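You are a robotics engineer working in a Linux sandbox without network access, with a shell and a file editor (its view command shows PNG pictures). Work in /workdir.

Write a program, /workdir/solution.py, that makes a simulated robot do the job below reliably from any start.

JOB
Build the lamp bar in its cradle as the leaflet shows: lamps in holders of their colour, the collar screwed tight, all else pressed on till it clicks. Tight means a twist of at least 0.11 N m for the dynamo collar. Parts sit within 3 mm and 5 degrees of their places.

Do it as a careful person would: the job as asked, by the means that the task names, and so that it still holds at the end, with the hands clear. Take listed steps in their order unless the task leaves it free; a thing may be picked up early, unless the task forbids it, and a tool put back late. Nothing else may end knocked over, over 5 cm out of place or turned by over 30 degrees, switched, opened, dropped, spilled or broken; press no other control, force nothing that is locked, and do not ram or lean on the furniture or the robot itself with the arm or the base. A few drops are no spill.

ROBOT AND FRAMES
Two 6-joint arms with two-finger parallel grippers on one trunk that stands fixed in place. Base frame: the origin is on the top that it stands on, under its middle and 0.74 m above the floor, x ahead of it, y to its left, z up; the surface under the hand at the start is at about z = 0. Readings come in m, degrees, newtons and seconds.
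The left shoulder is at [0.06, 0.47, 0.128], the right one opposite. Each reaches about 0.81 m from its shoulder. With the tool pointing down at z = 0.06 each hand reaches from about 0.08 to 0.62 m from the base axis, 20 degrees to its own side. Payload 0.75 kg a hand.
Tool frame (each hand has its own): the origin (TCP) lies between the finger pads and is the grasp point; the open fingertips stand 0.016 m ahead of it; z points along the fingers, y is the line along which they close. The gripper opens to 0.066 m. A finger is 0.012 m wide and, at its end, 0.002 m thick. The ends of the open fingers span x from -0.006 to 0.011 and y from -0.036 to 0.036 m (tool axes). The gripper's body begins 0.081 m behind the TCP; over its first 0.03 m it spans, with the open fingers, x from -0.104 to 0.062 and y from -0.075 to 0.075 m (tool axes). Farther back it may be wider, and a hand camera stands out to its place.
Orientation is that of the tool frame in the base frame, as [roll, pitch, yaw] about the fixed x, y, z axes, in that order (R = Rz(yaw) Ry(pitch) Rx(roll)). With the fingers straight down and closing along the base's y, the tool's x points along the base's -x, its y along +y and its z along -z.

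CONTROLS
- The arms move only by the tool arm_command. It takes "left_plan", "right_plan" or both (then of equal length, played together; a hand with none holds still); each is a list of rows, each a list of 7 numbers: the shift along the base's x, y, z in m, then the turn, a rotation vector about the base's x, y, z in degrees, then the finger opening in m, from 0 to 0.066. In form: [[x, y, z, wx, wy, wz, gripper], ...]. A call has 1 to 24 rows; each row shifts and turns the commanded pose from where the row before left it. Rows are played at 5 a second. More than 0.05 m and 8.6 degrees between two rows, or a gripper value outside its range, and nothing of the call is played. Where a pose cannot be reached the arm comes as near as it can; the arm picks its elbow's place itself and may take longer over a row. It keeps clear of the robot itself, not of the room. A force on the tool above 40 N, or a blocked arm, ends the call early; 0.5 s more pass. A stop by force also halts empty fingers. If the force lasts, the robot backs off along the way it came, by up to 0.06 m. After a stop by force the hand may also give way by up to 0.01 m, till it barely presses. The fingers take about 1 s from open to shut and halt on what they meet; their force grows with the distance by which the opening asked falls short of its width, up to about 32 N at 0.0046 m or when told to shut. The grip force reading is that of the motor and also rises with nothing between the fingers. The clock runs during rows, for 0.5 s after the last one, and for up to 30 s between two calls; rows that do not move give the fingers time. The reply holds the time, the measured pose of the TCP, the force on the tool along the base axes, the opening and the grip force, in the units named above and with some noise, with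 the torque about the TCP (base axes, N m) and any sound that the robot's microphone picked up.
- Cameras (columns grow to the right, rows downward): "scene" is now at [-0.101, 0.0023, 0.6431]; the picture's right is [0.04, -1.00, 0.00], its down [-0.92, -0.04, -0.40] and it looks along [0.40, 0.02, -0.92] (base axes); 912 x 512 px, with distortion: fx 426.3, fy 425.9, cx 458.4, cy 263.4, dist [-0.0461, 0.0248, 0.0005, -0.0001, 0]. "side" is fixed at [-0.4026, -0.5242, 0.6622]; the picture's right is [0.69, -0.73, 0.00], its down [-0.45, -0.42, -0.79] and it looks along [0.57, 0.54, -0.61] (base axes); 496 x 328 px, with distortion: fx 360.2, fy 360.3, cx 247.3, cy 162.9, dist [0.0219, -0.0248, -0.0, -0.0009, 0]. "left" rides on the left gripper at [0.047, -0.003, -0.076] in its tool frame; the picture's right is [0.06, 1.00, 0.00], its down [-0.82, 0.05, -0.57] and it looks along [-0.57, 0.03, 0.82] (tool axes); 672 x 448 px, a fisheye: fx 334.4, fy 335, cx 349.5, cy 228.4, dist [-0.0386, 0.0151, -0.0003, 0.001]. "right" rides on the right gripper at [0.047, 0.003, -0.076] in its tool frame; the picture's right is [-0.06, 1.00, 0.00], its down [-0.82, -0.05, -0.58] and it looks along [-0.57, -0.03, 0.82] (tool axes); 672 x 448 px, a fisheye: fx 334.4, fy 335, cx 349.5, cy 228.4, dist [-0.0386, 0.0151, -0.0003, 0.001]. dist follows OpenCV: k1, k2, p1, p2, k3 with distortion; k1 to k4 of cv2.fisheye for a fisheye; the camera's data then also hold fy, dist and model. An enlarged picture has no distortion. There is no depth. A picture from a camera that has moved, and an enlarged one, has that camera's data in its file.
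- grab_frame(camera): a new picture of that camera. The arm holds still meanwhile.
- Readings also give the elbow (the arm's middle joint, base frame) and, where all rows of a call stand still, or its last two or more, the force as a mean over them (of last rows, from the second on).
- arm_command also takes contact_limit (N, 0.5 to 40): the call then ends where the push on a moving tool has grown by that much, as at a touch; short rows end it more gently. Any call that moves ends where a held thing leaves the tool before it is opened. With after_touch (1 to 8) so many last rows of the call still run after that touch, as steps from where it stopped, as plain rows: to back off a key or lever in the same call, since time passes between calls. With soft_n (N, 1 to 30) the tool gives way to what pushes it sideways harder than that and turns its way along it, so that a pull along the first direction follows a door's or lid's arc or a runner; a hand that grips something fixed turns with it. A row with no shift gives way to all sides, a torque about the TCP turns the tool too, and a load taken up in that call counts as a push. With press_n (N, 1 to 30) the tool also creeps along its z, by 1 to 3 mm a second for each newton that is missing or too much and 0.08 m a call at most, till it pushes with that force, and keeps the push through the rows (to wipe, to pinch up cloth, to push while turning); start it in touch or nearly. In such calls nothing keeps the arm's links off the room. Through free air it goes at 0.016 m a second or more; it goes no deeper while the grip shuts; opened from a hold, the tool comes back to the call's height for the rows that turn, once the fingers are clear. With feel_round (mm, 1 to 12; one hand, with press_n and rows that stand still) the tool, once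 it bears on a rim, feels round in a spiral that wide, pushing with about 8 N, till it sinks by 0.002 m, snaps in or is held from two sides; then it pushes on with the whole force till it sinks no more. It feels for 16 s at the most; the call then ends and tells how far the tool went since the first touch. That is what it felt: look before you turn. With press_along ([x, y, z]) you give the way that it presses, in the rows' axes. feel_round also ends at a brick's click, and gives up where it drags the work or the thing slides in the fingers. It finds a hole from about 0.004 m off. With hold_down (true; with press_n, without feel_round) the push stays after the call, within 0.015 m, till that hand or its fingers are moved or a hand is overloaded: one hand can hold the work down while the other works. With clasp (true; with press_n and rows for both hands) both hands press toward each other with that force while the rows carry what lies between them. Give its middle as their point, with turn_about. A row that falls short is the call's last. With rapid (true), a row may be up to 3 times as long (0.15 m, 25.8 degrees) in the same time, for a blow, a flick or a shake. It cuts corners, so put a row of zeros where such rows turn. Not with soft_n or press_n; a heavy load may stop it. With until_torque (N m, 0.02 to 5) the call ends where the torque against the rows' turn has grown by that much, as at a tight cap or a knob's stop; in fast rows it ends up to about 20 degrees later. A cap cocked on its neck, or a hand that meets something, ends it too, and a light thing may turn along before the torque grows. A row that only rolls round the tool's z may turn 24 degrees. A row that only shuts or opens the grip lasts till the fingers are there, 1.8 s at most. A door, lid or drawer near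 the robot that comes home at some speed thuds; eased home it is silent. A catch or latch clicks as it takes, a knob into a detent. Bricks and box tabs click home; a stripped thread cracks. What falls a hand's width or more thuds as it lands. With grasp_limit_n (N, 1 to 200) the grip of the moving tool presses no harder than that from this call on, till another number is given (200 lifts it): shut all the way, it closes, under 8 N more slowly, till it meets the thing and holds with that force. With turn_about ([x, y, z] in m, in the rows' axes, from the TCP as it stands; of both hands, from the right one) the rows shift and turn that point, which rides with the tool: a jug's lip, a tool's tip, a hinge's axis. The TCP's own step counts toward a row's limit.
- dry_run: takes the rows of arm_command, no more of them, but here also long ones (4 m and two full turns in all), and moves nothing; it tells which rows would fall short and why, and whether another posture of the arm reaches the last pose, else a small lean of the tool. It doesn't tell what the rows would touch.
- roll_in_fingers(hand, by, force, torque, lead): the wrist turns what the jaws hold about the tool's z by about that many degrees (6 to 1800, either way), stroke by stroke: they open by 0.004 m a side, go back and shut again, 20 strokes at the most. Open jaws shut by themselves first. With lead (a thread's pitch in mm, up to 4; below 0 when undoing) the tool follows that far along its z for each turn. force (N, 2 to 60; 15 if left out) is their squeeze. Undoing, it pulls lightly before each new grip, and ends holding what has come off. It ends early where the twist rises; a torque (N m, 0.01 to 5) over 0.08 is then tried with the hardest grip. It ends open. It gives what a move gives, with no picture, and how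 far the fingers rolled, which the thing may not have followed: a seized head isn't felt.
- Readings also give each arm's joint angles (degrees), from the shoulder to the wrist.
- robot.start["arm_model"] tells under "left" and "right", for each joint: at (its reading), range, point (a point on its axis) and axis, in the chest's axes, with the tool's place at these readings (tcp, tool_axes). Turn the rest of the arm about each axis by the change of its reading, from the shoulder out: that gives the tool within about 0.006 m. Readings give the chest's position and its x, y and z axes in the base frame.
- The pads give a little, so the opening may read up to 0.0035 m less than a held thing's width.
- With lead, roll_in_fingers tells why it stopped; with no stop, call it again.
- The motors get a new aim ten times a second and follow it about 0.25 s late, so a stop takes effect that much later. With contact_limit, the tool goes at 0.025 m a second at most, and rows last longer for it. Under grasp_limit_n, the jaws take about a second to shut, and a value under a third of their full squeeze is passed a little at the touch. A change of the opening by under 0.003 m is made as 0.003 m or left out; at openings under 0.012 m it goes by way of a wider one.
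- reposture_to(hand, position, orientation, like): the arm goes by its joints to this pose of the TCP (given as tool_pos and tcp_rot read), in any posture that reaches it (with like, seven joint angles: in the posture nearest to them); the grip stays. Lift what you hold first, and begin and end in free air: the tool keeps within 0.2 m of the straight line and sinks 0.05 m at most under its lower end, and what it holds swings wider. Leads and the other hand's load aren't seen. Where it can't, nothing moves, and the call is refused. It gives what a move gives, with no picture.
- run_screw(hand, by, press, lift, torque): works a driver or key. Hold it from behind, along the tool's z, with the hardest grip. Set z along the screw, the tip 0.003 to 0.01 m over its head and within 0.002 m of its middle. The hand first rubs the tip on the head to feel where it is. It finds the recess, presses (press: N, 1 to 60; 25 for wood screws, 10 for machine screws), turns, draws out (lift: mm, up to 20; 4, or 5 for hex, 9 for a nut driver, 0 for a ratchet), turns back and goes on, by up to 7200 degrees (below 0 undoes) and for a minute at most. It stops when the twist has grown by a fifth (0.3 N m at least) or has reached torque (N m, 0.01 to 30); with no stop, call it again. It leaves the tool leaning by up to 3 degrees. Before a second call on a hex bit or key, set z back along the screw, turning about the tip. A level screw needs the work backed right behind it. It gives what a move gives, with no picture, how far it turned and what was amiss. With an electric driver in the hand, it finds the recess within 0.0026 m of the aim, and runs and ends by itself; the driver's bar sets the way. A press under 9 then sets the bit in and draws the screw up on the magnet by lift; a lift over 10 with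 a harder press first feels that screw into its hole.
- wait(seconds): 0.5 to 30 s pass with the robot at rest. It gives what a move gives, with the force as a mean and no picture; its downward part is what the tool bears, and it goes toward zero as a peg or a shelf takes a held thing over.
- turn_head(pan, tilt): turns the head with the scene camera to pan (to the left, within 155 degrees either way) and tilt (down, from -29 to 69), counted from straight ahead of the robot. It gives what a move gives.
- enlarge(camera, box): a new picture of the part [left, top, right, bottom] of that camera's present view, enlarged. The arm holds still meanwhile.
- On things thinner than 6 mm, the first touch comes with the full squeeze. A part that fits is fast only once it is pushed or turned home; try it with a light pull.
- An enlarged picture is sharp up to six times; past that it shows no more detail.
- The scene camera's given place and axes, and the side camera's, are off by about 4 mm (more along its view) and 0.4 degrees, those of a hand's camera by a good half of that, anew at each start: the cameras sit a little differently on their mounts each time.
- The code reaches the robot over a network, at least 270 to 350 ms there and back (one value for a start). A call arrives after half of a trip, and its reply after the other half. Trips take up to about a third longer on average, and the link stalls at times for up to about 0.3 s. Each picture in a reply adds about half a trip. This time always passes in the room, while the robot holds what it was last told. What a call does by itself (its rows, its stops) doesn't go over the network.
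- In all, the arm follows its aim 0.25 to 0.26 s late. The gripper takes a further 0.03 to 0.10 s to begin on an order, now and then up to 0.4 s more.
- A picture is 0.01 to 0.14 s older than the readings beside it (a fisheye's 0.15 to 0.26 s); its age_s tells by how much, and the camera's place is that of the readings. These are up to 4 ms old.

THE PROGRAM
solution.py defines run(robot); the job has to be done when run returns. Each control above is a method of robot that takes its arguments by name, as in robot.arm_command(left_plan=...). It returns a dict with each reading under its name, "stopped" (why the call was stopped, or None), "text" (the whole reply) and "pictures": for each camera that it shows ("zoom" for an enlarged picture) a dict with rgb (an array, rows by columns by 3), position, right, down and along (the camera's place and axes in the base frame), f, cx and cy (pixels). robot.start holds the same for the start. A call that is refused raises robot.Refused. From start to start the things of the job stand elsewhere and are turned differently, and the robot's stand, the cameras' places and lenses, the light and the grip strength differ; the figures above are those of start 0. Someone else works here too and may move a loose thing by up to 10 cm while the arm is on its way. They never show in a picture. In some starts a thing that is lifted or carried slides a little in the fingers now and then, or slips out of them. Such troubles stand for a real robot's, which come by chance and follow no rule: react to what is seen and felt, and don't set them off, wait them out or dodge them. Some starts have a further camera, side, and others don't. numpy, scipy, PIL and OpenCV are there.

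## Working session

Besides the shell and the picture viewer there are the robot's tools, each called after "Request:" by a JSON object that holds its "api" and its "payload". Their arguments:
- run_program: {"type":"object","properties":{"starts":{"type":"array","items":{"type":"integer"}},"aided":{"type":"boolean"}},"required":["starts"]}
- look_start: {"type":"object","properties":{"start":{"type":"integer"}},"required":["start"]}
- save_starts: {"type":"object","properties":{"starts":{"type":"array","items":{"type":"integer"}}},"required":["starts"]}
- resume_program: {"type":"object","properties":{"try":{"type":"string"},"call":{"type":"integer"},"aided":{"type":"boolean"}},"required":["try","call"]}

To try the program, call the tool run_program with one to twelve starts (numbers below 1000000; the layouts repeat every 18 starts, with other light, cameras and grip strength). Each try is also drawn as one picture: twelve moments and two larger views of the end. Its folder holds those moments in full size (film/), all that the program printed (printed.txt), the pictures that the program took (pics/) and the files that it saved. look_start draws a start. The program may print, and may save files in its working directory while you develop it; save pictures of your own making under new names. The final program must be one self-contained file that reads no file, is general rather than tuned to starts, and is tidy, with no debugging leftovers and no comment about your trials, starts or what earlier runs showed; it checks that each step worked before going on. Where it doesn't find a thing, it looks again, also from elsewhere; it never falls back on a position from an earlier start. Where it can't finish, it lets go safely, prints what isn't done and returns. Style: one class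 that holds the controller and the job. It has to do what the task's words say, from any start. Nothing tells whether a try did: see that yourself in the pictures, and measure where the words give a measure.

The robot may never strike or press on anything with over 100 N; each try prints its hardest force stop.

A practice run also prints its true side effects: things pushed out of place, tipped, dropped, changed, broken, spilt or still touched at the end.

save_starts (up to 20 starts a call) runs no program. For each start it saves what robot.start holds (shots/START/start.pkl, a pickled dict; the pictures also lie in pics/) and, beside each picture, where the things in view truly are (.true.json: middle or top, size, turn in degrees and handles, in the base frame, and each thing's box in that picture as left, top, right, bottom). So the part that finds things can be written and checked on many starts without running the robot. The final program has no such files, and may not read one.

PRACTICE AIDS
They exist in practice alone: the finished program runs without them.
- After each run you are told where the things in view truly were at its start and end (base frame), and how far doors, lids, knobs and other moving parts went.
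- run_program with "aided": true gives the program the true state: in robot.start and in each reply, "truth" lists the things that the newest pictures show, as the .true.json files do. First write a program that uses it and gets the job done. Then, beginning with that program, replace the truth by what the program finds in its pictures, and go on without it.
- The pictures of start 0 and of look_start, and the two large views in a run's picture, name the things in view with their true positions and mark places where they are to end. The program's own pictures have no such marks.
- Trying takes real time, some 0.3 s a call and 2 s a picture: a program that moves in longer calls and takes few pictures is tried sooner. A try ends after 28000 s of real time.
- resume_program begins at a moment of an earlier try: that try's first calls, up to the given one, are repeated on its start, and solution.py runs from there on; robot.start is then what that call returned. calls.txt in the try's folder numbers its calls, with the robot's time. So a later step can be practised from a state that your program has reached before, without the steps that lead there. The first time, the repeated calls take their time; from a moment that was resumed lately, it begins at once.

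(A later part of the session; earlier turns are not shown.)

View /workdir/runs/045_start101/film.png

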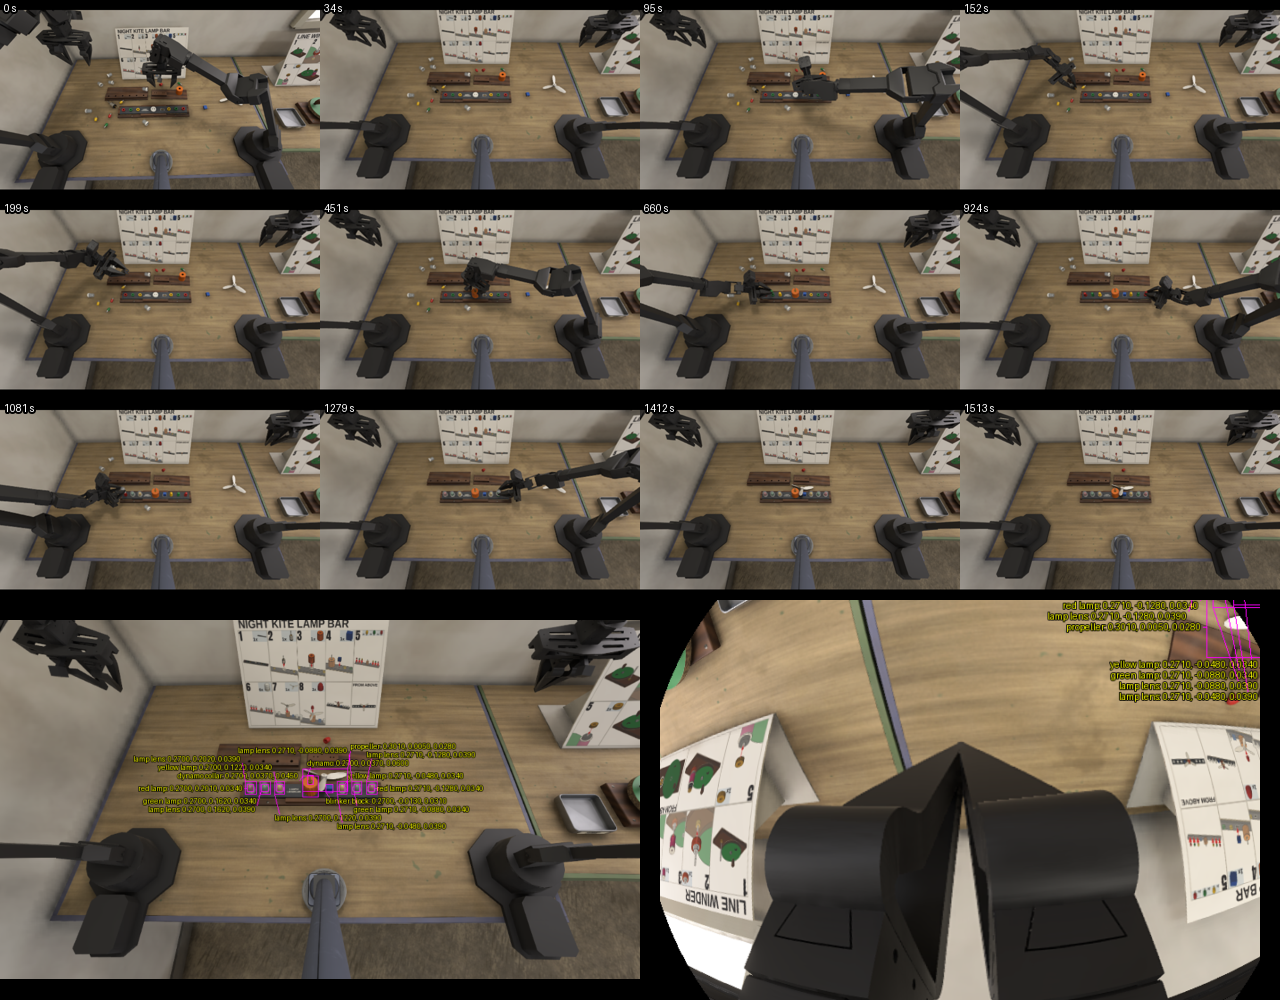

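```bash
cd /workdir/runs/045_start101; ls; ls pics | wc -l; ls pics | tail -100 | grep png | tr '\n' ' '; grep -n -i "left the tool" calls.txt | head; tail -90 calls.txt | cut -c1-170; cat /tmp/a107.txt /tmp/g0.txt
```

```text
calls.txt
film
film.png
pics
printed.txt
solution.py
416
734_zoom.png 735_zoom.png 736_zoom.png 737_zoom.png 738_zoom.png 739_zoom.png 740_zoom.png 741_scene.png 742_zoom.png 743_scene.png 744_zoom.png 746_left.png 749_right.png 750_zoom.png 751_zoom.png 752_zoom.png 753_zoom.png 754_zoom.png 755_zoom.png 756_zoom.png 759_left.png 762_right.png 765_left.png 768_right.png 769_zoom.png 770_zoom.png 771_zoom.png 772_zoom.png 773_zoom.png 774_zoom.png 775_zoom.png 778_left.png 779_zoom.png 780_zoom.png 781_zoom.png 782_zoom.png 783_zoom.png 784_zoom.png 787_left.png 790_right.png 794_left.png 797_right.png 798_zoom.png 799_zoom.png 800_zoom.png 801_zoom.png 802_zoom.png 803_zoom.png 805_scene.png 806_zoom.png 666 1368.9 s arm_command
667 1370.2 s arm_command
668 1371.4 s arm_command
669 1372.7 s arm_command
670 1374.2 s arm_command
671 1377.4 s arm_command
672 1378.7 s reposture_to
673 1382.8 s arm_command
674 1383.1 s enlarge
675 1384.8 s arm_command
676 1385.8 s arm_command
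677 1386.8 s arm_command
678 1387.8 s arm_command
679 1389.3 s arm_command
680 1390.8 s arm_command
681 1394.8 s arm_command
682 1398.9 s arm_command
683 1399.3 s grab_frame
684 1400.4 s enlarge
685 1401.1 s enlarge
686 1401.8 s enlarge
687 1402.4 s enlarge
688 1403.8 s enlarge
689 1404.5 s enlarge
690 1408.2 s enlarge
691 1409.6 s grab_frame
692 1410.3 s enlarge
693 1412.3 s grab_frame
694 1412.9 s enlarge
695 1417.8 s arm_command
696 1418.1 s grab_frame
697 1421.7 s arm_command
698 1425.2 s arm_command
699 1425.5 s grab_frame
700 1426.1 s enlarge
701 1427.0 s enlarge
702 1427.9 s enlarge
703 1428.6 s enlarge
704 1429.4 s enlarge
705 1430.1 s enlarge
706 1430.9 s enlarge
707 1434.8 s arm_command
708 1437.1 s arm_command
709 1437.4 s grab_frame
710 1439.9 s arm_command
711 1442.4 s arm_command
712 1442.7 s grab_frame
713 1445.5 s arm_command
714 1448.9 s arm_command
715 1449.3 s grab_frame
716 1453.0 s arm_command
717 1456.7 s arm_command
718 1457.0 s grab_frame
719 1457.6 s enlarge
720 1458.3 s enlarge
721 1459.1 s enlarge
722 1459.9 s enlarge
723 1460.6 s enlarge
724 1461.4 s enlarge
725 1462.1 s enlarge
726 1466.2 s arm_command
727 1469.4 s arm_command
728 1469.7 s grab_frame
729 1470.4 s enlarge
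730 1471.3 s enlarge
731 1472.7 s enlarge
732 1473.5 s enlarge
733 1474.3 s enlarge
734 1475.0 s enlarge
735 1479.5 s arm_command
736 1481.5 s arm_command
737 1481.9 s grab_frame
738 1484.3 s arm_command
739 1486.3 s arm_command
740 1486.6 s grab_frame
741 1489.0 s arm_command
742 1493.1 s arm_command
743 1493.4 s grab_frame
744 1497.8 s arm_command
745 1502.1 s arm_command
746 1502.5 s grab_frame
747 1503.0 s enlarge
748 1503.9 s enlarge
749 1504.6 s enlarge
750 1505.4 s enlarge
751 1506.2 s enlarge
752 1507.0 s enlarge
753 1511.7 s arm_command
754 1512.0 s grab_frame
755 1512.7 s enlarge
['redLs"7.3', 'lenLm6.2', "lenRm'7.0"]
111 [170. -14.] 76s 
112 [120. -14.] 71s greLm6.6
113 [170. -14.] 89s yelLs'7.4
114 [120.  36.] 293s [len carry] [len carry] [len carry] [len carry] [len carry] [len carry] [len carry] [len carry] [len carry] [len carry] [len carry] [len carry] [len carry] [len carry] [len carry] [len carry] FAIL lens [[[984.0, -178.0, -1.0], [394.0, 337.0, 12.0]]]
115 [220.  36.] 100s 
116 [120. -14.] 124s yelLm'6.9 redLmE9.3 redLs6.2 lenLm6.1 lenLm6.2
117 [120.  36.] 51s 
118 [170.  36.] 117s capRm"6.3
119 [170.  36.] 93s lenLm7.8
120 [170.  36.] 89s 
121 [170.  36.] 111s redLm'5.8
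122 [270.  36.] 115s 
123 [120.  36.] 54s bliRm"5.5 greLm"6.5 redLm6.8
124 [270.  36.] 154s bliRm'5.6
125 [170.  36.] 80s 
126 [170. -14.] 120s lenLm21.2
127 [220. -14.] 61s 
128 [220.  36.] 85s 
```

```bash
cd /workdir/runs/045_start101; ls pics | grep png | sed -n '140,175p' | tr '\n' ' '; python -c "
import cv2,numpy as np,glob
f=sorted(glob.glob('pics/*.png'))
i=[k for k,x in enumerate(f) if '73' in x[5:7] or '72' in x[5:7]]
print([f[k] for k in i])
"
```

```text
574_zoom.png 575_left.png 589_zoom.png 605_zoom.png 614_zoom.png 615_zoom.png 616_right.png 633_zoom.png 649_zoom.png 659_zoom.png 660_zoom.png 661_right.png 679_zoom.png 696_zoom.png 706_zoom.png 707_zoom.png 708_right.png 724_zoom.png 733_scene.png 734_zoom.png 735_zoom.png 736_zoom.png 737_zoom.png 738_zoom.png 739_zoom.png 740_zoom.png 741_scene.png 742_zoom.png 743_scene.png 744_zoom.png 746_left.png 749_right.png 750_zoom.png 751_zoom.png 752_zoom.png 753_zoom.png ['pics/724_zoom.png', 'pics/733_scene.png', 'pics/734_zoom.png', 'pics/735_zoom.png', 'pics/736_zoom.png', 'pics/737_zoom.png', 'pics/738_zoom.png', 'pics/739_zoom.png']
```

View /workdir/runs/045_start101/pics/742_zoom.png

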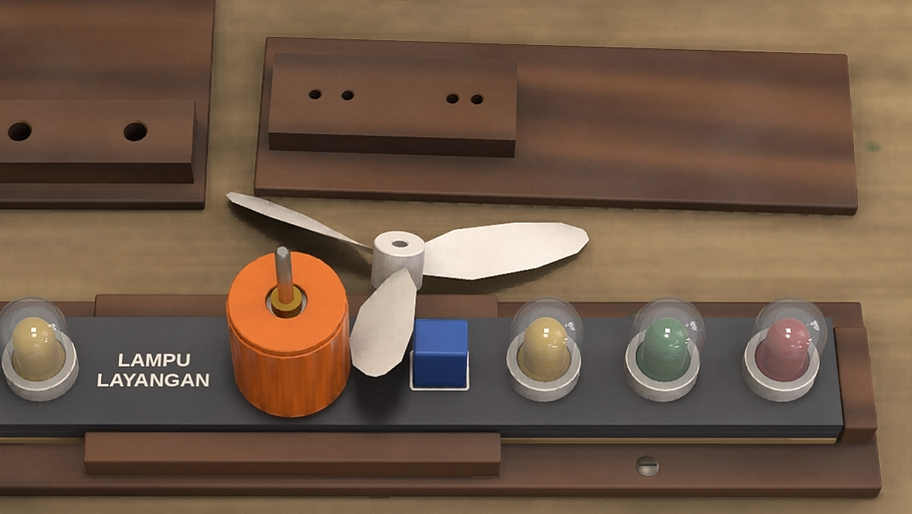

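```bash
cd /workdir/runs; grep -a -H -E "left the tool|slipped|is not where" */trace.txt | cut -c1-170; sed -n 1,95p ../dev/p2_shapes.py
```

```text
031_start0/trace.txt:yellow lamp: the yellow lamp slipped out of the fingers
031_start1/trace.txt:yellow lamp: the yellow lamp is not where it was
032_start0/trace.txt:lens: the lens is not where it was
032_start0/trace.txt:cap: the cap is not where it was
032_start3/trace.txt:lens: the lens is not where it was
034_start0/trace.txt:cap: the cap is not where it was
034_start0/trace.txt:cap: the cap is not where it was
034_start0/trace.txt:cap: the cap is not where it was
034_start0/trace.txt:cap: the cap is not where it was
035_start1/trace.txt:blinker: the blinker is not where it was
039_start8/trace.txt:red lamp: the red lamp slipped out of the fingers
040_start13/trace.txt:dynamo: the dynamo slipped out of the fingers
040_start13/trace.txt:dynamo: the dynamo slipped out of the fingers
040_start14/trace.txt:dynamo: stopped in row 8 (left hand): the held thing left the tool; the commanded pose is now the measured one
040_start16/trace.txt:blinker: the blinker is not where it was
041_start16/trace.txt:cap: the cap is not where it was
042_start18/trace.txt:lens: the lens is not where it was
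042_start19/trace.txt:dynamo: the dynamo is not where it was
042_start24/trace.txt:red lamp: the red lamp slipped out of the fingers
042_start25/trace.txt:yellow lamp: the yellow lamp is not where it was
# ---------------------------------------------------------------- shapes


def signed_gap(*beyond):
    """The distance to a solid (negative inside) from how far points lie beyond each pair of its faces."""
    return np.sqrt(sum(np.maximum(b, 0) ** 2 for b in beyond)) + np.minimum(np.max(beyond, 0), 0)


def lathe(colour, profile, x=0, y=0, weight=1.0):
    """A solid of revolution about z; the profile runs as (radius, z) from its bottom to its top."""
    profile, centre = np.array(profile, float) * MM, np.array([x, y, 0]) * MM
    steps = np.diff(profile, axis=0)
    normals = unit(np.stack([steps[:, 1], -steps[:, 0]], -1))
    ring = circle(int(np.clip(profile[:, 0].max() / (0.35 * MM), 8, 32)))
    skin, sides, rims = [], [], []
    for start, step, normal in zip(profile, steps, normals):
        count = int(norm(step) / (1.5 * MM)) + 1
        for radius, z in start + np.outer((np.arange(count) + 0.5) / count, step):
            sides.append((radius, z, *normal))
            area = np.full((len(ring), 1), radius * norm(step) / count)
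            skin.append(np.hstack([centre + radius * ring + z * EZ, normal[0] * ring + normal[1] * EZ, area]))
    for (radius, z), lower, upper in zip(profile[1:], normals, normals[1:]):
        rims.append(np.hstack([centre + radius * ring + z * EZ, np.cross(EZ, ring),
                               lower[0] * ring + lower[1] * EZ, upper[0] * ring + upper[1] * EZ]))
    heights = profile[1:-1, 1] + np.arange(len(profile) - 2) * 1e-9

    def gap(points):
        z = points[..., 2]
        out = np.hypot(points[..., 0] - centre[0], points[..., 1] - centre[1]) - np.interp(z, heights, profile[1:-1, 0])
        return signed_gap(out, np.maximum(profile[0, 1] - z, z - profile[-1, 1]))

    return SimpleNamespace(colour=colour, weight=weight, centre=centre, skin=np.vstack(skin), gap=gap,
                           sides=np.array(sides), rims=np.vstack(rims))


def rod(colour, radius, bottom, top, **more):
    return lathe(colour, [(0, bottom), (radius, bottom), (radius, top), (0, top)], **more)


def block(colour, half_x, half_y, bottom, top, x=0, y=0, spacing=1.5, weight=1.0):
    half = np.array([half_x, half_y, (top - bottom) / 2]) * MM
    centre = np.array([x, y, (top + bottom) / 2]) * MM
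    counts = (2 * half / (spacing * MM)).astype(int) + 1
    ticks = [np.outer((np.arange(n) + 0.5) / n * 2 - 1, axis) * half for n, axis in zip(counts, np.eye(3))]
    skin, rims = [], []
    for k in range(3):
        first, second = np.eye(3)[k - 1], np.eye(3)[k - 2]
        face = (ticks[k - 1][:, None] + ticks[k - 2]).reshape(-1, 3)
        for a in (1, -1):
            normal = a * np.eye(3)[k]
            skin.append(np.hstack([centre + face + normal * half, np.tile([*normal, MM ** 2], (len(face), 1))]))
            for b in (1, -1):
                faces = np.tile(np.concatenate([np.eye(3)[k], a * first, b * second]), (counts[k], 1))
                rims.append(np.hstack([centre + ticks[k] + (a * first + b * second) * half, faces]))
    return SimpleNamespace(colour=colour, weight=weight, centre=centre, skin=np.vstack(skin), sides=np.zeros((0, 4)),
                           gap=lambda points: signed_gap(*np.moveaxis(abs(points - centre) - half, -1, 0)),
                           rims=np.vstack(rims))


def blade(heading):
    """One twisted blade of the propeller, spanned between its high and its low edge; beneath it counts as solid."""
    stations = np.array([8, 25.1, 50.2, 68.2, 75.3]) * MM
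    edges = np.array([[[3.6, 9.6, 12, 10.75, 6.5], [12, 13.3, 11.9, 10.3, 9.45]],
                      [[-3.6, -9.1, -9.1, -5, 0.5], [4.8, 3.4, 4.75, 6.2, 7.85]]]) * MM
    axes = turned(EZ, heading)[:3, :3]

    def chord(radius):
        radius = np.clip(radius, stations[0], stations[-1])
        return [np.stack([radius, *[np.interp(radius, stations, row) for row in edge]], -1) @ axes.T for edge in edges]

    def gap(points):
        high, low = chord(points @ axes[:, 0])
        flat = (high - low) * [1, 1, 0]
        off = points - low - np.clip(dot(points - low, flat) / dot(flat, flat), 0, 1)[..., None] * (high - low)
        return signed_gap(norm(off[..., :2]) - 0.4 * MM, np.maximum(off[..., 2] - 0.4 * MM, -points[..., 2]))

    high, low = chord(np.linspace(11.5, 74.5, 28) * MM)
    across, area = unit(high - low), norm(high - low)[:, None] * MM / 2
    face = np.cross(axes[:, 0], across)
    skin = [np.hstack([low + share * (high - low), side * face, area]) for share in (0.2, 0.5, 0.8) for side in (1, -1)]
    skin += [np.hstack([high, across, area / 3]), np.hstack([low, -across, area / 3])]
    rims = [np.hstack([edge, unit(np.gradient(edge, axis=0)), face, -face]) for edge in (high, low)]
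    return SimpleNamespace(colour="pale", weight=0.5, centre=np.zeros(3), skin=np.vstack(skin), sides=np.zeros((0, 4)),
                           gap=gap, rims=np.vstack(rims))


def placed(solid, shift):
    """A copy of a solid, shifted."""
    copy = SimpleNamespace(**vars(solid))
    copy.centre, copy.gap = solid.centre + shift, lambda points: solid.gap(points - shift)
    copy.skin, copy.rims = solid.skin + np.pad(shift, (0, 4)), solid.rims + np.pad(shift, (0, 9))
    return copy


def shrunk(thing, by):
```

```bash
cd /workdir/dev; cat p3_vision.py
```

```text
# ---------------------------------------------------------------- pictures

# Hues as (log red/green, log blue/green), counted from the hue of the table top.
HUES = {"table": [(0, 0), (0.02, -0.15)], "wood": [(0.12, 0.07), (0.25, 0.03)], "grey": [(-0.14, 0.24)],
        "red": [(0.35, 0.24), (0.6, 0.15), (0.95, 0.1)], "green": [(-0.43, -0.03), (-0.8, -0.3)],
        "yellow": [(-0.1, -0.35), (0.03, -0.5), (0.06, -0.95)], "blue": [(-0.4, 0.66)],
        "orange": [(0.22, -0.2), (0.42, -0.35), (0.52, -0.7)]}
KINDS_BY_COLOUR = {"red": ["red lamp", "cap"], "green": ["green lamp"], "yellow": ["yellow lamp"],
                   "orange": ["collar"], "blue": ["blinker"], "grey": ["lens", "dynamo", "propeller"]}


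def project(view, local):
    """Pixels of points that are given in the camera's own frame."""
    flat = local[..., :2] / np.maximum(local[..., 2:], 1e-3)
    if view.model == "fisheye":
        off = norm(local[..., :2])[..., None] + 1e-12
        angle = np.arctan2(off, local[..., 2:])
        flat = local[..., :2] / off * angle * np.polyval([*view.dist[::-1], 1], angle ** 2)
    elif view.model == "radial":
        k1, k2, p1, p2, k3 = view.dist
        square, x, y = np.minimum(dot(flat, flat), 4)[..., None], flat[..., :1], flat[..., 1:]
        skew = np.concatenate([2 * p1 * x * y + p2 * (square + 2 * x * x),
                               2 * p2 * x * y + p1 * (square + 2 * y * y)], -1)
        flat = flat * np.polyval([k3, k2, k1, 1], square) + skew
    return flat * view.focal + view.centre


def pixels(view, points):
    return project(view, (points - view.pose[:3, 3]) @ view.pose[:3, :3])


def lookup(image, spots):
    """The image's values at pixels (... x 2), zero outside of it."""
    flat = np.asarray(spots, np.float32).reshape(-1, 2)
    rows = np.resize(flat, (len(flat) // 1000 + 1, 1000, 2))
    values = cv2.remap(image, rows, None, cv2.INTER_LINEAR)
    return values.reshape(-1, *image.shape[2:])[:len(flat)].reshape(spots.shape[:-1] + image.shape[2:])


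def log_colours(rgb):
    """Hue (two numbers) and brightness of each pixel."""
    red, green, blue = np.moveaxis(np.log(rgb + np.float32(10)), -1, 0)
    return np.stack([red - green, blue - green, (red + green + blue) / 3], -1)


def colour_maps(view, table_hue, grain):
    """For each colour of the shapes, how well each pixel matches it; grain is the pixels to a millimetre."""
    tone = log_colours(cv2.GaussianBlur(view.rgb.astype(np.float32), (0, 0), max(0.5, 0.15 * grain)))
    first, second = tone[..., 0] - np.float32(table_hue[0]), tone[..., 1] - np.float32(table_hue[1])
    gaps = {name: np.min([np.hypot(first - a, second - b) for a, b in hues], 0) for name, hues in HUES.items()}
    nearest = np.min(list(gaps.values()), 0)
    maps = {name: np.exp((nearest - gap) * 25) for name, gap in gaps.items()}
    total = sum(maps.values())
    maps = {name: share / total for name, share in maps.items()}
    table = (maps["table"] > 0.7) & (view.free > 0)
    light = tone[..., 2] - (np.median(tone[..., 2][table]) if table.mean() > 0.05 else 4.75)
    maps["dark"] = (1 - ramp(light, -0.7, -0.4)) * (1 - maps["wood"])
    maps["brass"] = maps["yellow"] + maps["orange"]
    maps["board"] = maps["grey"] * (1 - ramp(light, 0, 0.2))
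    maps["metal"] = maps["grey"] * ramp(light, -0.75, -0.5)
    maps["pale"] = maps["grey"] * ramp(light, -0.3, -0.1)
    window = (2 * int(14 * grain) + 1,) * 2
    around = cv2.blur(maps["pale"] * light, window) / (cv2.blur(maps["pale"], window) + 1e-4)
    brighter = ramp(light - around, -0.02, 0.12)
    maps["white"] = maps["pale"] * (0.4 + 0.6 * brighter)
    maps["glass"] = maps["grey"] * ramp(light, -0.55, -0.35) * (1 - 0.5 * brighter)
    return {name: share.astype(np.float32) for name, share in maps.items()}


def cover(mask, view, points, margin=0, value=0):
    """Paints over the convex outline of points."""
    local = (points - view.pose[:3, 3]) @ view.pose[:3, :3]
    local = local[local[:, 2] > 0.02]
    if len(local) > 2:
        hull = cv2.convexHull(np.int32(np.clip(project(view, local), -9999, 9999).round()))
        cv2.fillConvexPoly(mask, hull, value)
        if margin >= 1:
            cv2.polylines(mask, [hull], True, value, 2 * int(margin))


def hide(mask, view, thing, pose, margin=0, within=np.inf):
    """Paints over a thing, or over as much of it as is within a distance from the camera."""
    for solid in thing.solids:
        points = carry(pose, np.vstack([solid.skin[::3, :3], solid.rims[:, :3]]))
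        cover(mask, view, points[norm(points - view.pose[:3, 3]) < within], margin)


def likeness(view, thing, poses, halo=1.5 * MM):
    """For each pose, how well the thing's colours show inside its outline and not around it (up to 1)."""
    local = inverse(view.pose) @ poses
    total = weights = 0
    for solid, spots in zip(thing.solids, thing.spots):
        points = carry(local, spots[:, :3])
        normals = spots[:, 3:] @ np.swapaxes(local[..., :3, :3], -1, -2)
        facing = -dot(normals, unit(points))
        inner, outer = project(view, points), project(view, points + halo * normals)
        front = np.maximum(facing, 0)
        inside = front * lookup(view.free, inner)
        beside = (abs(facing) < 0.3) * lookup(view.free, outer)
        colour = view.maps[solid.colour]
        match = dot(inside, lookup(colour, inner)) / (inside.sum(-1) + 0.1 * front.sum(-1) + 1e-6) * 1.1
        spill = dot(beside, lookup(colour, outer)) / (beside.sum(-1) + 1)
        total, weights = total + solid.weight * (match - 0.6 * spill), weights + solid.weight
    return total / weights


def best_guess(merit, spread, first=600, rounds=5):
    """The steps, drawn within about the spread of zero, for which the merit is highest."""
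    chance, spread = np.random.default_rng(1), np.asarray(spread, float)
    steps = chance.normal(size=(first, len(spread))) * spread
    steps[0] = 0
    for round_ in range(rounds + 1):
        merits = merit(steps) - 0.004 * dot(steps / (spread + 1e-9), steps / (spread + 1e-9))
        order = np.argsort(-merits)[:8]
        if round_ == rounds:
            return steps[order[0]], merits[order[0]]
        jitter = chance.normal(size=(112, len(spread))) * spread * 0.4 * 0.65 ** round_
        steps = np.vstack([steps[order], np.repeat(steps[order], 14, 0) + jitter])


def drawn_outline(view, local, thing):
    """The outline's points, their pixels, the directions across it there and how sure each is to show."""
    points, tangents, trust = outline(thing, inverse(local)[:3, 3])
    spots = project(view, carry(local, points))
    along = project(view, carry(local, points + 0.1 * MM * tangents)) - spots
    return points, spots, unit(along[:, ::-1] * [1, -1]), trust * (carry(local, points)[:, 2] > 0.02)


def edge_merit(view, thing, pose):
    """A function that tells, for poses near the given one, how much of the outline lies on edges (up to 1)."""
    points, _, across, trust = drawn_outline(view, inverse(view.pose) @ pose, thing)
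    points, across, trust = (values[::len(points) // 150 + 1] for values in (points, across, trust))
    step = across * max(0.45 * view.grain, 1)

    def merit(poses):
        spots = pixels(view, carry(poses, points))
        ahead, behind = lookup(view.soft, spots + step), lookup(view.soft, spots - step)
        edge, seen = norm(ahead - behind) / (norm(ahead + behind) / 2 + 60), lookup(view.free, spots) * trust
        return dot(seen, 1 - np.exp(-edge / 0.09)) / (seen.sum(-1) + 0.1 * trust.sum() + 1e-6) * 1.1

    return merit


def find_edges(view, local, thing, reach):
    """Pairs the thing's outline with the strongest edges within reach (pixels) across it."""
    points, spots, across, trust = drawn_outline(view, local, thing)
    offsets = np.linspace(-reach, reach, int(4 * reach) + 5)
    line = spots[:, None] + across[:, None] * offsets[:, None]
    seen = lookup(view.free, line).min(1) > 0.99
    gap = across[:, None] * view.blur
    edge = norm(lookup(view.smooth, line + gap) - lookup(view.smooth, line - gap))
    peak = np.argmax((edge * np.exp(-0.5 * (offsets / reach) ** 2))[:, 1:-1], 1) + 1
    before, top, after = (edge[np.arange(len(peak)), peak + k] for k in (-1, 0, 1))
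    found = seen & (top >= before) & (top >= after) & (top > 6)
    offset = offsets[peak] + (offsets[1] - offsets[0]) * (before - after) / np.minimum(
        2 * (before - 2 * top + after), -1e-6)
    weight = trust * np.minimum(top / 25, 1)
    return SimpleNamespace(points=points[found], spots=(spots + across * offset[:, None])[found],
                           across=across[found], weight=weight[found], seen=trust[seen].sum())


def fit_edges(sightings, spread, reaches, start=None):
    """Adjusts numbers, each expected within its spread of zero, till outlines lie on the pictures' edges.

    sightings(numbers) lists (view, the thing's pose in the camera's frame, thing); reaches are in
    units of each view's blur. Gives the numbers, their information matrix and the share of the
    outlines that found an edge.
    """
    spread = np.asarray(spread, float)
    numbers = np.zeros(len(spread)) if start is None else start
    for reach in reaches:
        pairs = [find_edges(view, local, thing, reach * view.blur) for view, local, thing in sightings(numbers)]

        def misses(values):
            return np.concatenate([dot(project(view, carry(local, pair.points)) - pair.spots, pair.across) / view.blur
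                                   for (view, local, _), pair in zip(sightings(values), pairs)])

        miss, trust = misses(numbers), np.concatenate([pair.weight for pair in pairs])
        slopes = np.stack([(misses(numbers + step) - miss) / 0.01 for step in np.diag(spread) * 0.01], -1)
        for scale in (0.5, 0.3, 0.2):
            weight = trust / (1 + (miss / (scale * reach)) ** 2) / max(0.6, 0.25 * reach) ** 2
            information = slopes.T @ (slopes * weight[:, None]) + np.eye(len(spread))
            step = -np.linalg.solve(information, slopes.T @ (miss * weight) + numbers / spread)
            numbers, miss = numbers + step * spread, miss + slopes @ step
    share = trust[abs(miss) < 0.8].sum() / (sum(pair.seen for pair in pairs) + 5)
    return numbers, information / np.outer(spread, spread), share


def make_view(picture):
    """A picture with its camera, as read; free marks the pixels that nothing known hides."""
    axes = Rotation.from_matrix(np.column_stack([picture["right"], picture["down"], picture["along"]]))
    view = SimpleNamespace(
        rgb=picture["rgb"], model=picture.get("model"), dist=picture.get("dist"),
        focal=np.array([picture["f"], picture.get("fy", picture["f"])]),
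        centre=np.array([picture["cx"], picture["cy"]]), read=frame(picture["position"], axes.as_rotvec()),
        free=np.ones(picture["rgb"].shape[:2], np.float32), blur=1.0)
    view.pose = view.read
    view.smooth = cv2.GaussianBlur(view.rgb.astype(np.float32), (0, 0), 0.8)
    return view


def floor_grid(spacing):
    """Points (rows x columns x 3) on the table's plane, all over the robot's surroundings."""
    x, y = np.meshgrid(np.arange(-0.12, 0.72, spacing), np.arange(-0.6, 0.6, spacing), indexing="ij")
    return np.stack([x, y, 0 * x], -1)


def flat_steps(steps):
    """Poses from three numbers each: a shift along x and y and a turn about z."""
    return frame(steps * [1, 1, 0], steps * [0, 0, 1])


def on_level(view, pixel, height):
    """The point at a height that shows at a pixel."""
    def point(place):
        return np.append(place, height)

    ahead = view.pose[:3, 3] + view.pose[:3, 2] * (height - view.pose[2, 3]) / min(view.pose[2, 2], -0.3)
    return point(least_squares(lambda place: pixels(view, point(place)) - pixel, ahead[:2], x_scale=0.01).x)


def doubts(shifts=(), turns=()):
    return np.array([[*shift, 0, 0, 0] for shift in shifts] + [[0, 0, 0, *turn] for turn in turns])


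def varied(thing, pose, ways):
    """A function that gives poses from multiples of doubts: shifts and turns about the thing's middle."""
    middle = pose @ frame(thing.middle)
    return lambda steps: moved(middle, steps @ ways) @ frame(-thing.middle)


def lay_on_edges(views, thing, pose, ways, reaches, start=None):
    """The pose, within the doubts, at which a thing's outline lies on edges; and the share of it that does.

    Each view may show the thing displaced by about its slack.
    """
    def sightings(steps):
        return [(view, inverse(view.pose) @ shifted(posed(steps[:len(ways)]), step * view.slack), thing)
                for view, step in zip(views, steps[len(ways):])]

    posed = varied(thing, pose, ways)
    start = np.append(np.zeros(len(ways)) if start is None else start, np.zeros(len(views)))
    steps, _, share = fit_edges(sightings, np.ones(len(start)), reaches, start)
    return posed(steps[:len(ways)]), share - 0.004 * steps @ steps


def merit_in(views, thing, pose):
    """A function that tells, for poses near the given one, how well colours and edges fit (up to 2 a view)."""
    on_edges = [edge_merit(view, thing, pose) for view in views]
    return lambda poses: sum(likeness(view, thing, poses) + merit(poses) for view, merit in zip(views, on_edges))


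def locate(views, thing, pose, ways, tries=600):
    """A thing's pose within the doubts, and its merit."""
    posed, merit = varied(thing, pose, ways), merit_in(views, thing, pose)
    steps = best_guess(lambda steps: merit(posed(steps)), np.ones(len(ways)), tries)[0]
    pose = lay_on_edges(views, thing, pose, ways, (4, 3, 2), steps)[0]
    return pose, merit_in(views, thing, pose)(pose) - 0.004 * steps @ steps


def locate_held(views, kind, pose, tool):
    """The pose of a part that is pinched about where it was, or else has slid or swung between the fingers."""
    thing, (x, y, z) = PARTS[kind], tool[:3, :3].T
    twist = (4 if kind == "propeller" else 0.7) * DEG

    def play(slide, swing):
        return doubts([slide * x, 0.5 * MM * y, slide * z], [swing * y, twist * x, twist * z])

    options = []
    for slide, swing, spread in [(2, 0, 1.5)] + [(4, swing, 5) for swing in (0, -12, 12, -26, 26)]:
        found = varied(thing, pose, doubts(turns=[y]))(np.array([swing * DEG]))
        found = locate(views, thing, found, play(slide * MM, spread * DEG))[0]
        found, share = lay_on_edges(views, thing, found, play(1.5 * MM, spread * DEG), (5, 4, 3, 2, 2))
        change = difference(pose @ frame(thing.middle), found @ frame(thing.middle))
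        unlikely = 0.008 * norm(change[:3]) / MM + 0.005 * norm(change[3:]) / DEG + 0.06 * bool(options)
        options.append((share + 0.3 * merit_in(views, thing, found)(found) - unlikely, found))
    return max(options, key=lambda option: option[0])[1]


def followed(before, after, points, step):
    """What share of a step some points have made between two views."""
    shares, first = np.linspace(0, 1, 11), pixels(before, points)
    spots = pixels(after, points + np.outer(shares, step)[:, None])
    seen = lookup(before.free, first) * lookup(after.free, spots).min(0)
    return shares[np.argmin(norm(lookup(after.smooth, spots) - lookup(before.smooth, first)) @ seen)]


def pin_roll(view, pose):
    """The dynamo's turn about its axis, from the step between its two pins, and how well they repeat."""
    near = np.zeros_like(view.free)
    cover(near, view, carry(pose, np.vstack([0.012 * circle(12) + z * EZ for z in (0, -0.01)])), value=1)
    brass = cv2.GaussianBlur(view.maps["brass"] * near, (0, 0), 0.3 * view.grain)
    spots, rolls = np.argwhere(brass > 0.05)[:, ::-1], np.arange(-90, 90, 0.25) * DEG
    pins = pixels(view, carry(pose @ turned(EZ, rolls), np.array([[0, 6, -4], [0, -6, -4]]) * MM))
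    shown = lookup(brass, spots)
    repeats = lookup(brass, spots + (pins[:, 0] - pins[:, 1])[:, None]) @ shown / (shown @ shown / 2 + 1)
    return rolls[repeats.argmax()], repeats.max()
```

```bash
cd /workdir/dev; cat fake.py; cat ../runs/045_start101/pics/742_zoom.json; for r in 031_start0 039_start8 040_start13 040_start14 042_start24; do echo == $r; grep -a -B4 -A12 -E "left the tool|slipped" ../runs/$r/trace.txt | cut -c1-130 | grep -v -E "board|inseat" | head -22; done
```

```text
from core import *
import core, glob, json, pickle, time
from base import grid
def pic(f):
    d=json.load(open(f[:-4]+'.json')); d['rgb']=cv2.imread(f)[...,::-1].copy(); return d
def draw(v,thing,pose,im=None,col=(255,0,255),r=12):
    im=v.rgb.copy() if im is None else im
    P,_,_=outline(thing,(inverse(pose)@v.pose)[:3,3])
    for u in pixels(v,carry(pose,P)): cv2.circle(im,tuple(int(a*16) for a in np.clip(u,-9,2000)),r,col,-1,cv2.LINE_AA,4)
    return im
def truth(s):
    out={}
    for f in glob.glob(f'/workdir/shots/{s}/pics/*.true.json'):
        for t in json.load(open(f))['things']: out[tuple(t['centre'])]=t
    return list(out.values())
class Fake:
    def __init__(s,n):
        s.start=pickle.load(open(f'/workdir/shots/{n}/start.pkl','rb')); d=glob.glob(f'/workdir/runs/00[78]_start{n}')[0]
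        s.wide=pic(d+'/pics/003_scene.png'); s.tiles=[pic(f) for f in sorted(glob.glob(d+'/pics/*zoom.png'))]; s.n=0
        q=LampBarBuilder.PARKED
        for h in SIDE:
            T=tool_pose(h,q); s.start[h+'_joint angles']=list(np.insert(q/DEG,2,0)); 
        s.park={}
        for h in SIDE:
            T=tool_pose(h,q); s.park.update({h+'_joint angles':list(np.insert(q/DEG,2,0)),h+'_tool_pos':T[:3,3],h+'_tcp_rot':Rotation.from_matrix(T[:3,:3]).as_euler('xyz',degrees=True),h+'_gripper_width':0.066})
    def grab_frame(s,camera): return dict(s.park,text='',pictures={camera:s.wide})
    def enlarge(s,camera,box):
        s.n+=1; w=s.wide; K=np.array([[w['f'],0,w['cx']],[0,w['fy'],w['cy']],[0,0,1]])
        c=cv2.undistortPoints(np.float64(box).reshape(2,1,2),K,np.array(w['dist']))[:,0]; f=912/(c[1,0]-c[0,0]); m=c.mean(0)
        x,y=np.meshgrid((np.arange(912)-456)/f+m[0],(np.arange(514)-257)/f+m[1]); v=make_view(w)
        acc=lookup(np.float32(w['rgb']),project(v,np.stack([x,y,x*0+1],-1)))*1e-4; ws=x*0+1e-4
        for t in s.tiles:
            u=np.stack([x*t['f']+t['cx'],y*t['f']+t['cy']],-1); H,W=t['rgb'].shape[:2]
            k=np.clip(np.minimum(np.minimum(u[...,0],W-1-u[...,0]),np.minimum(u[...,1],H-1-u[...,1]))/30,0,1)
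            if k.max()>0:
                im=np.float32(t['rgb']); z=cv2.GaussianBlur(im,(0,0),0.4*t['f']/f) if t['f']/f>1.3 else im
                z=lookup(z,u); ref=lookup(np.float32(w['rgb']),project(v,np.stack([x,y,x*0+1],-1)))
                acc+=z*k[...,None]*(ref[k>0].mean()/z[k>0].mean()); ws+=k
        p=dict(s.tiles[0],rgb=np.uint8(np.clip(acc/ws[...,None]+.5,0,255)),f=f,cx=456-m[0]*f,cy=257-m[1]*f)
        return dict(s.park,text='',pictures={'zoom':p})
{"position": [-0.0963, 0.0, 0.6471], "right": [-0.0002, -1.0, 0.0], "down": [-0.8908, 0.0001, -0.4543], "along": [0.4543, -0.0001, -0.8908], "f": 2143.4, "cx": 380.4, "cy": 486.2, "age_s": 0.044}== 031_start0
  1038 bear 25 29.81 [ 0.8  1.8 -0.3  0.4 -0.5 -0.3] [ 1.9  0.  27.9] 12.9 
  1039 bear 25 27.309 [ 0.7  1.6  0.8  0.5 -0.5 -0.1] [-0.9  6.2 29.4] 12.9 
  1040 bear 25 26.732 [ 0.9  1.8  0.2  0.3 -0.5 -0.6] [-2.6  9.  28.7] 12.9 
  1042 bear 30 21.451 [ 9.8  1.7 -5.1  0.2 -1.3  0.7] [ 3.6 -9.6 31.5] 2.2 
yellow lamp: the yellow lamp slipped out of the fingers
Not fitted: yellow lamp, green lamp, red lamp, lens, lens, lens, lens, lens, lens, propeller, cap
== 039_start8
  1057 bear 32 26.671 [ 0.4 -1.3 -1.1 -0.2 -0.4  0.2] [-4.2 -0.1 31.9] 12.8 
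  1058 bear 32 26.25 [ 0.3 -1.4 -1.5 -0.4 -0.2  0.2] [-3.1 -6.  31. ] 12.8 
  1060 bear 31 24.161 [ 0.5 -2.5 -3.6 -0.9 -0.6  0.1] [-0.8  3.6 16.7] 12.8 
  1065 ease 0.0 3.629
red lamp: the red lamp slipped out of the fingers
  #98 found scene red lamp [0. 0. 0. 0. 0. 0.] 1.74 [ 116.24 -298.73    7.  ]
  #99 found scene lens [0. 0. 0. 0. 0. 0.] 0.75 [ 109.72 -117.33   42.04]
  #100 found scene lens [0. 0. 0. 0. 0. 0.] 1.01 [123.31  38.05  33.42]
  #101 found scene lens [0. 0. 0. 0. 0. 0.] 0.96 [109.43  31.71  32.61]
  #102 found scene lens [0. 0. 0. 0. 0. 0.] 1.02 [106.9   35.13  43.05]
  #103 found scene lens [0. 0. 0. 0. 0. 0.] 0.7 [ 108.95 -105.24   32.71]
  #104 found scene lens [0. 0. 0. 0. 0. 0.] 0.8 [127.33  90.83  33.1 ]
  1076 == red lamp [ 116.2 -298.7    7. ] right 3.09 lean 60 cam side 16  [ -58.4 -112.     7. ]
  #105 sight right red lamp [ 1.1  1.  -0.  -0.   0.   0. ] 1.84
  1102 lower 12.0 [ 0.6  0.2 -0.6] [-0.4  0.4  1.4]
== 040_start13
  #17 sight right dynamo [ 0.4  0.8  0.5 -1.3  1.4 -0.1] 1.25
  148 lower 12.0 [-0.7  0.3 -0.8] [ 0.9 -0.4  2. ]
  149 down [0.2 0.4 0.3] [ 1.1 -0.6  1.3]
  151 shut 22.9 [0.2 0.4 0.4]
dynamo: the dynamo slipped out of the fingers
  #19 found scene dynamo [0. 0. 0. 0. 0. 0.] 1.39 [ 306.51 -271.85   11.81]
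  159 == dynamo [ 306.5 -271.9   11.8] right 1.059 lean 60 cam side 16  False
  #20 sight right dynamo [-0.   0.8  0.2 -3.2  1.  -0. ] 1.23
  173 lower 12.0 [-1.6  0.1 -0.4] [0.2 0.8 1.8]
  174 lower 12.0 [-0.4  0.4  0.5] [1.6 0.4 2.3]
  176 down [ 1.  -0.8 -0.2] [1.  1.3 2.6]
  178 shut 22.9 [ 0.5 -0.5  0.2]
dynamo: the dynamo slipped out of the fingers
  #22 found scene dynamo [0. 0. 0. 0. 0. 0.] 1.35 [ 284.82 -285.48   12.11]
  185 == dynamo [ 284.8 -285.5   12.1] right 1.031 lean 60 cam side 16  False
  #23 sight right dynamo [  0.9  -0.1   1.4 -83.1 146.8  -5.8] 1.29
  200 lower 12.0 [ 0.  -0.2 -0.2] [0.8 0.2 1.7]
  201 down [-0.6  0.   0.4] [0.9 0.7 2. ]
  203 shut 22.9 [-0.5 -0.2  0.3]
  #24 pins scene dynamo [ 0.   0.   0.   0.2 -0.2 -0.1] 0.25 0.98
  207 bring 0.471 [ 49.9  22.7 114.6 -90.6 -51.4  54.6]
  #25 seat [ 0.82  1.24 -1.3  -0.14 -0.1  -0.2 ] 0.58
== 040_start14
  154 lower 12.0 [-3.2 -0.6 -1.3] [ 0.4 -1.5  2.7]
  155 lower 12.0 [-0.5 -0.2 -0.7] [ 0.6 -1.6  3.3]
  156 down [0.7 0.9 0.1] [1.3 0.8 3.3]
  158 shut 22.7 [0.4 1.  0.2]
dynamo: stopped in row 8 (left hand): the held thing left the tool; the commanded pose is now the measured one
  #19 found scene dynamo [0. 0. 0. 0. 0. 0.] 1.39 [203.35 180.47  19.9 ]
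  #20 found scene lens [0. 0. 0. 0. 0. 0.] 0.94 [264.81  77.25  41.19]
  167 == dynamo [203.3 180.5  19.9] left 1.052 lean 52 cam side 16  False
  #21 sight left dynamo [ 3.3  1.7 -1.8 48.9 -4.  10.8] 1.43
  184 == dynamo [207.7 183.1  13.7] left 0.908 lean 52 cam side 16  False
  #22 sight left dynamo [-0.1  0.3 -0.6 -4.5 -1.2 -2. ] 1.58
  190 lower 12.0 [-1.2 -0.8 -0.8] [0.5 0.  1.3]
  191 down [ 0.1 -0.7  1.5] [ 0.3 -0.4  1.8]
  193 shut 23.0 [ 0.2 -0.6  1.6]
  #23 pins scene dynamo [ 0.   0.   0.   3.9  4.2 -1.8] 6.0 0.98
== 042_start24
  742 bear 7 27.062 [ 0.6  1.1 -0.6  0.2  0.1  0.1] [ 0.4 -0.8  0.7] 12.5 0
  743 bear 12 25.332 [-0.3  1.5 -2.3  0.5  0.1  0.1] [ 0.8 -2.   3.7] 12.5 0
  744 bear 17 25.345 [-0.5  2.  -2.3  0.9  0.3 -0.1] [-1.1 -1.4  7.7] 12.5 0
  750 ease 0.0 5.058
red lamp: the red lamp slipped out of the fingers
  #54 found scene red lamp [0. 0. 0. 0. 0. 0.] 1.8 [122.92 139.1   31.3 ]
  #55 found scene lens [0. 0. 0. 0. 0. 0.] 0.74 [105.94 -97.05  37.47]
  764 == red lamp [105.3 221.8   7.1] left 2.714 lean 120 cam top 16  [ 23.  192.4   7. ]
  #56 sight left red lamp [ 0.4  0.1 -0.1 -0.  -0.   0.9] 1.79
  791 lower 12.0 [-0.9  2.  -0.3] [ 0.3 -0.7  0.8]
  792 lower 12.0 [-0.7  0.6  0. ] [ 1.6 -5.  -2. ]
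  793 down [0.7 0.3 2.1] [ 0.9 -1.4  2.3]
  796 shut 12.8 [0.5 0.1 2.3]
  800 lower 6.0 [-0.5 -1.5 -0.8] [-0.5 -0.7  1.6]
  802 bear 1 9.004 [ 0.5  1.3 -2.3  0.4  0.3 -0.2] [0.6 0.5 1. ] 12.8 0
```

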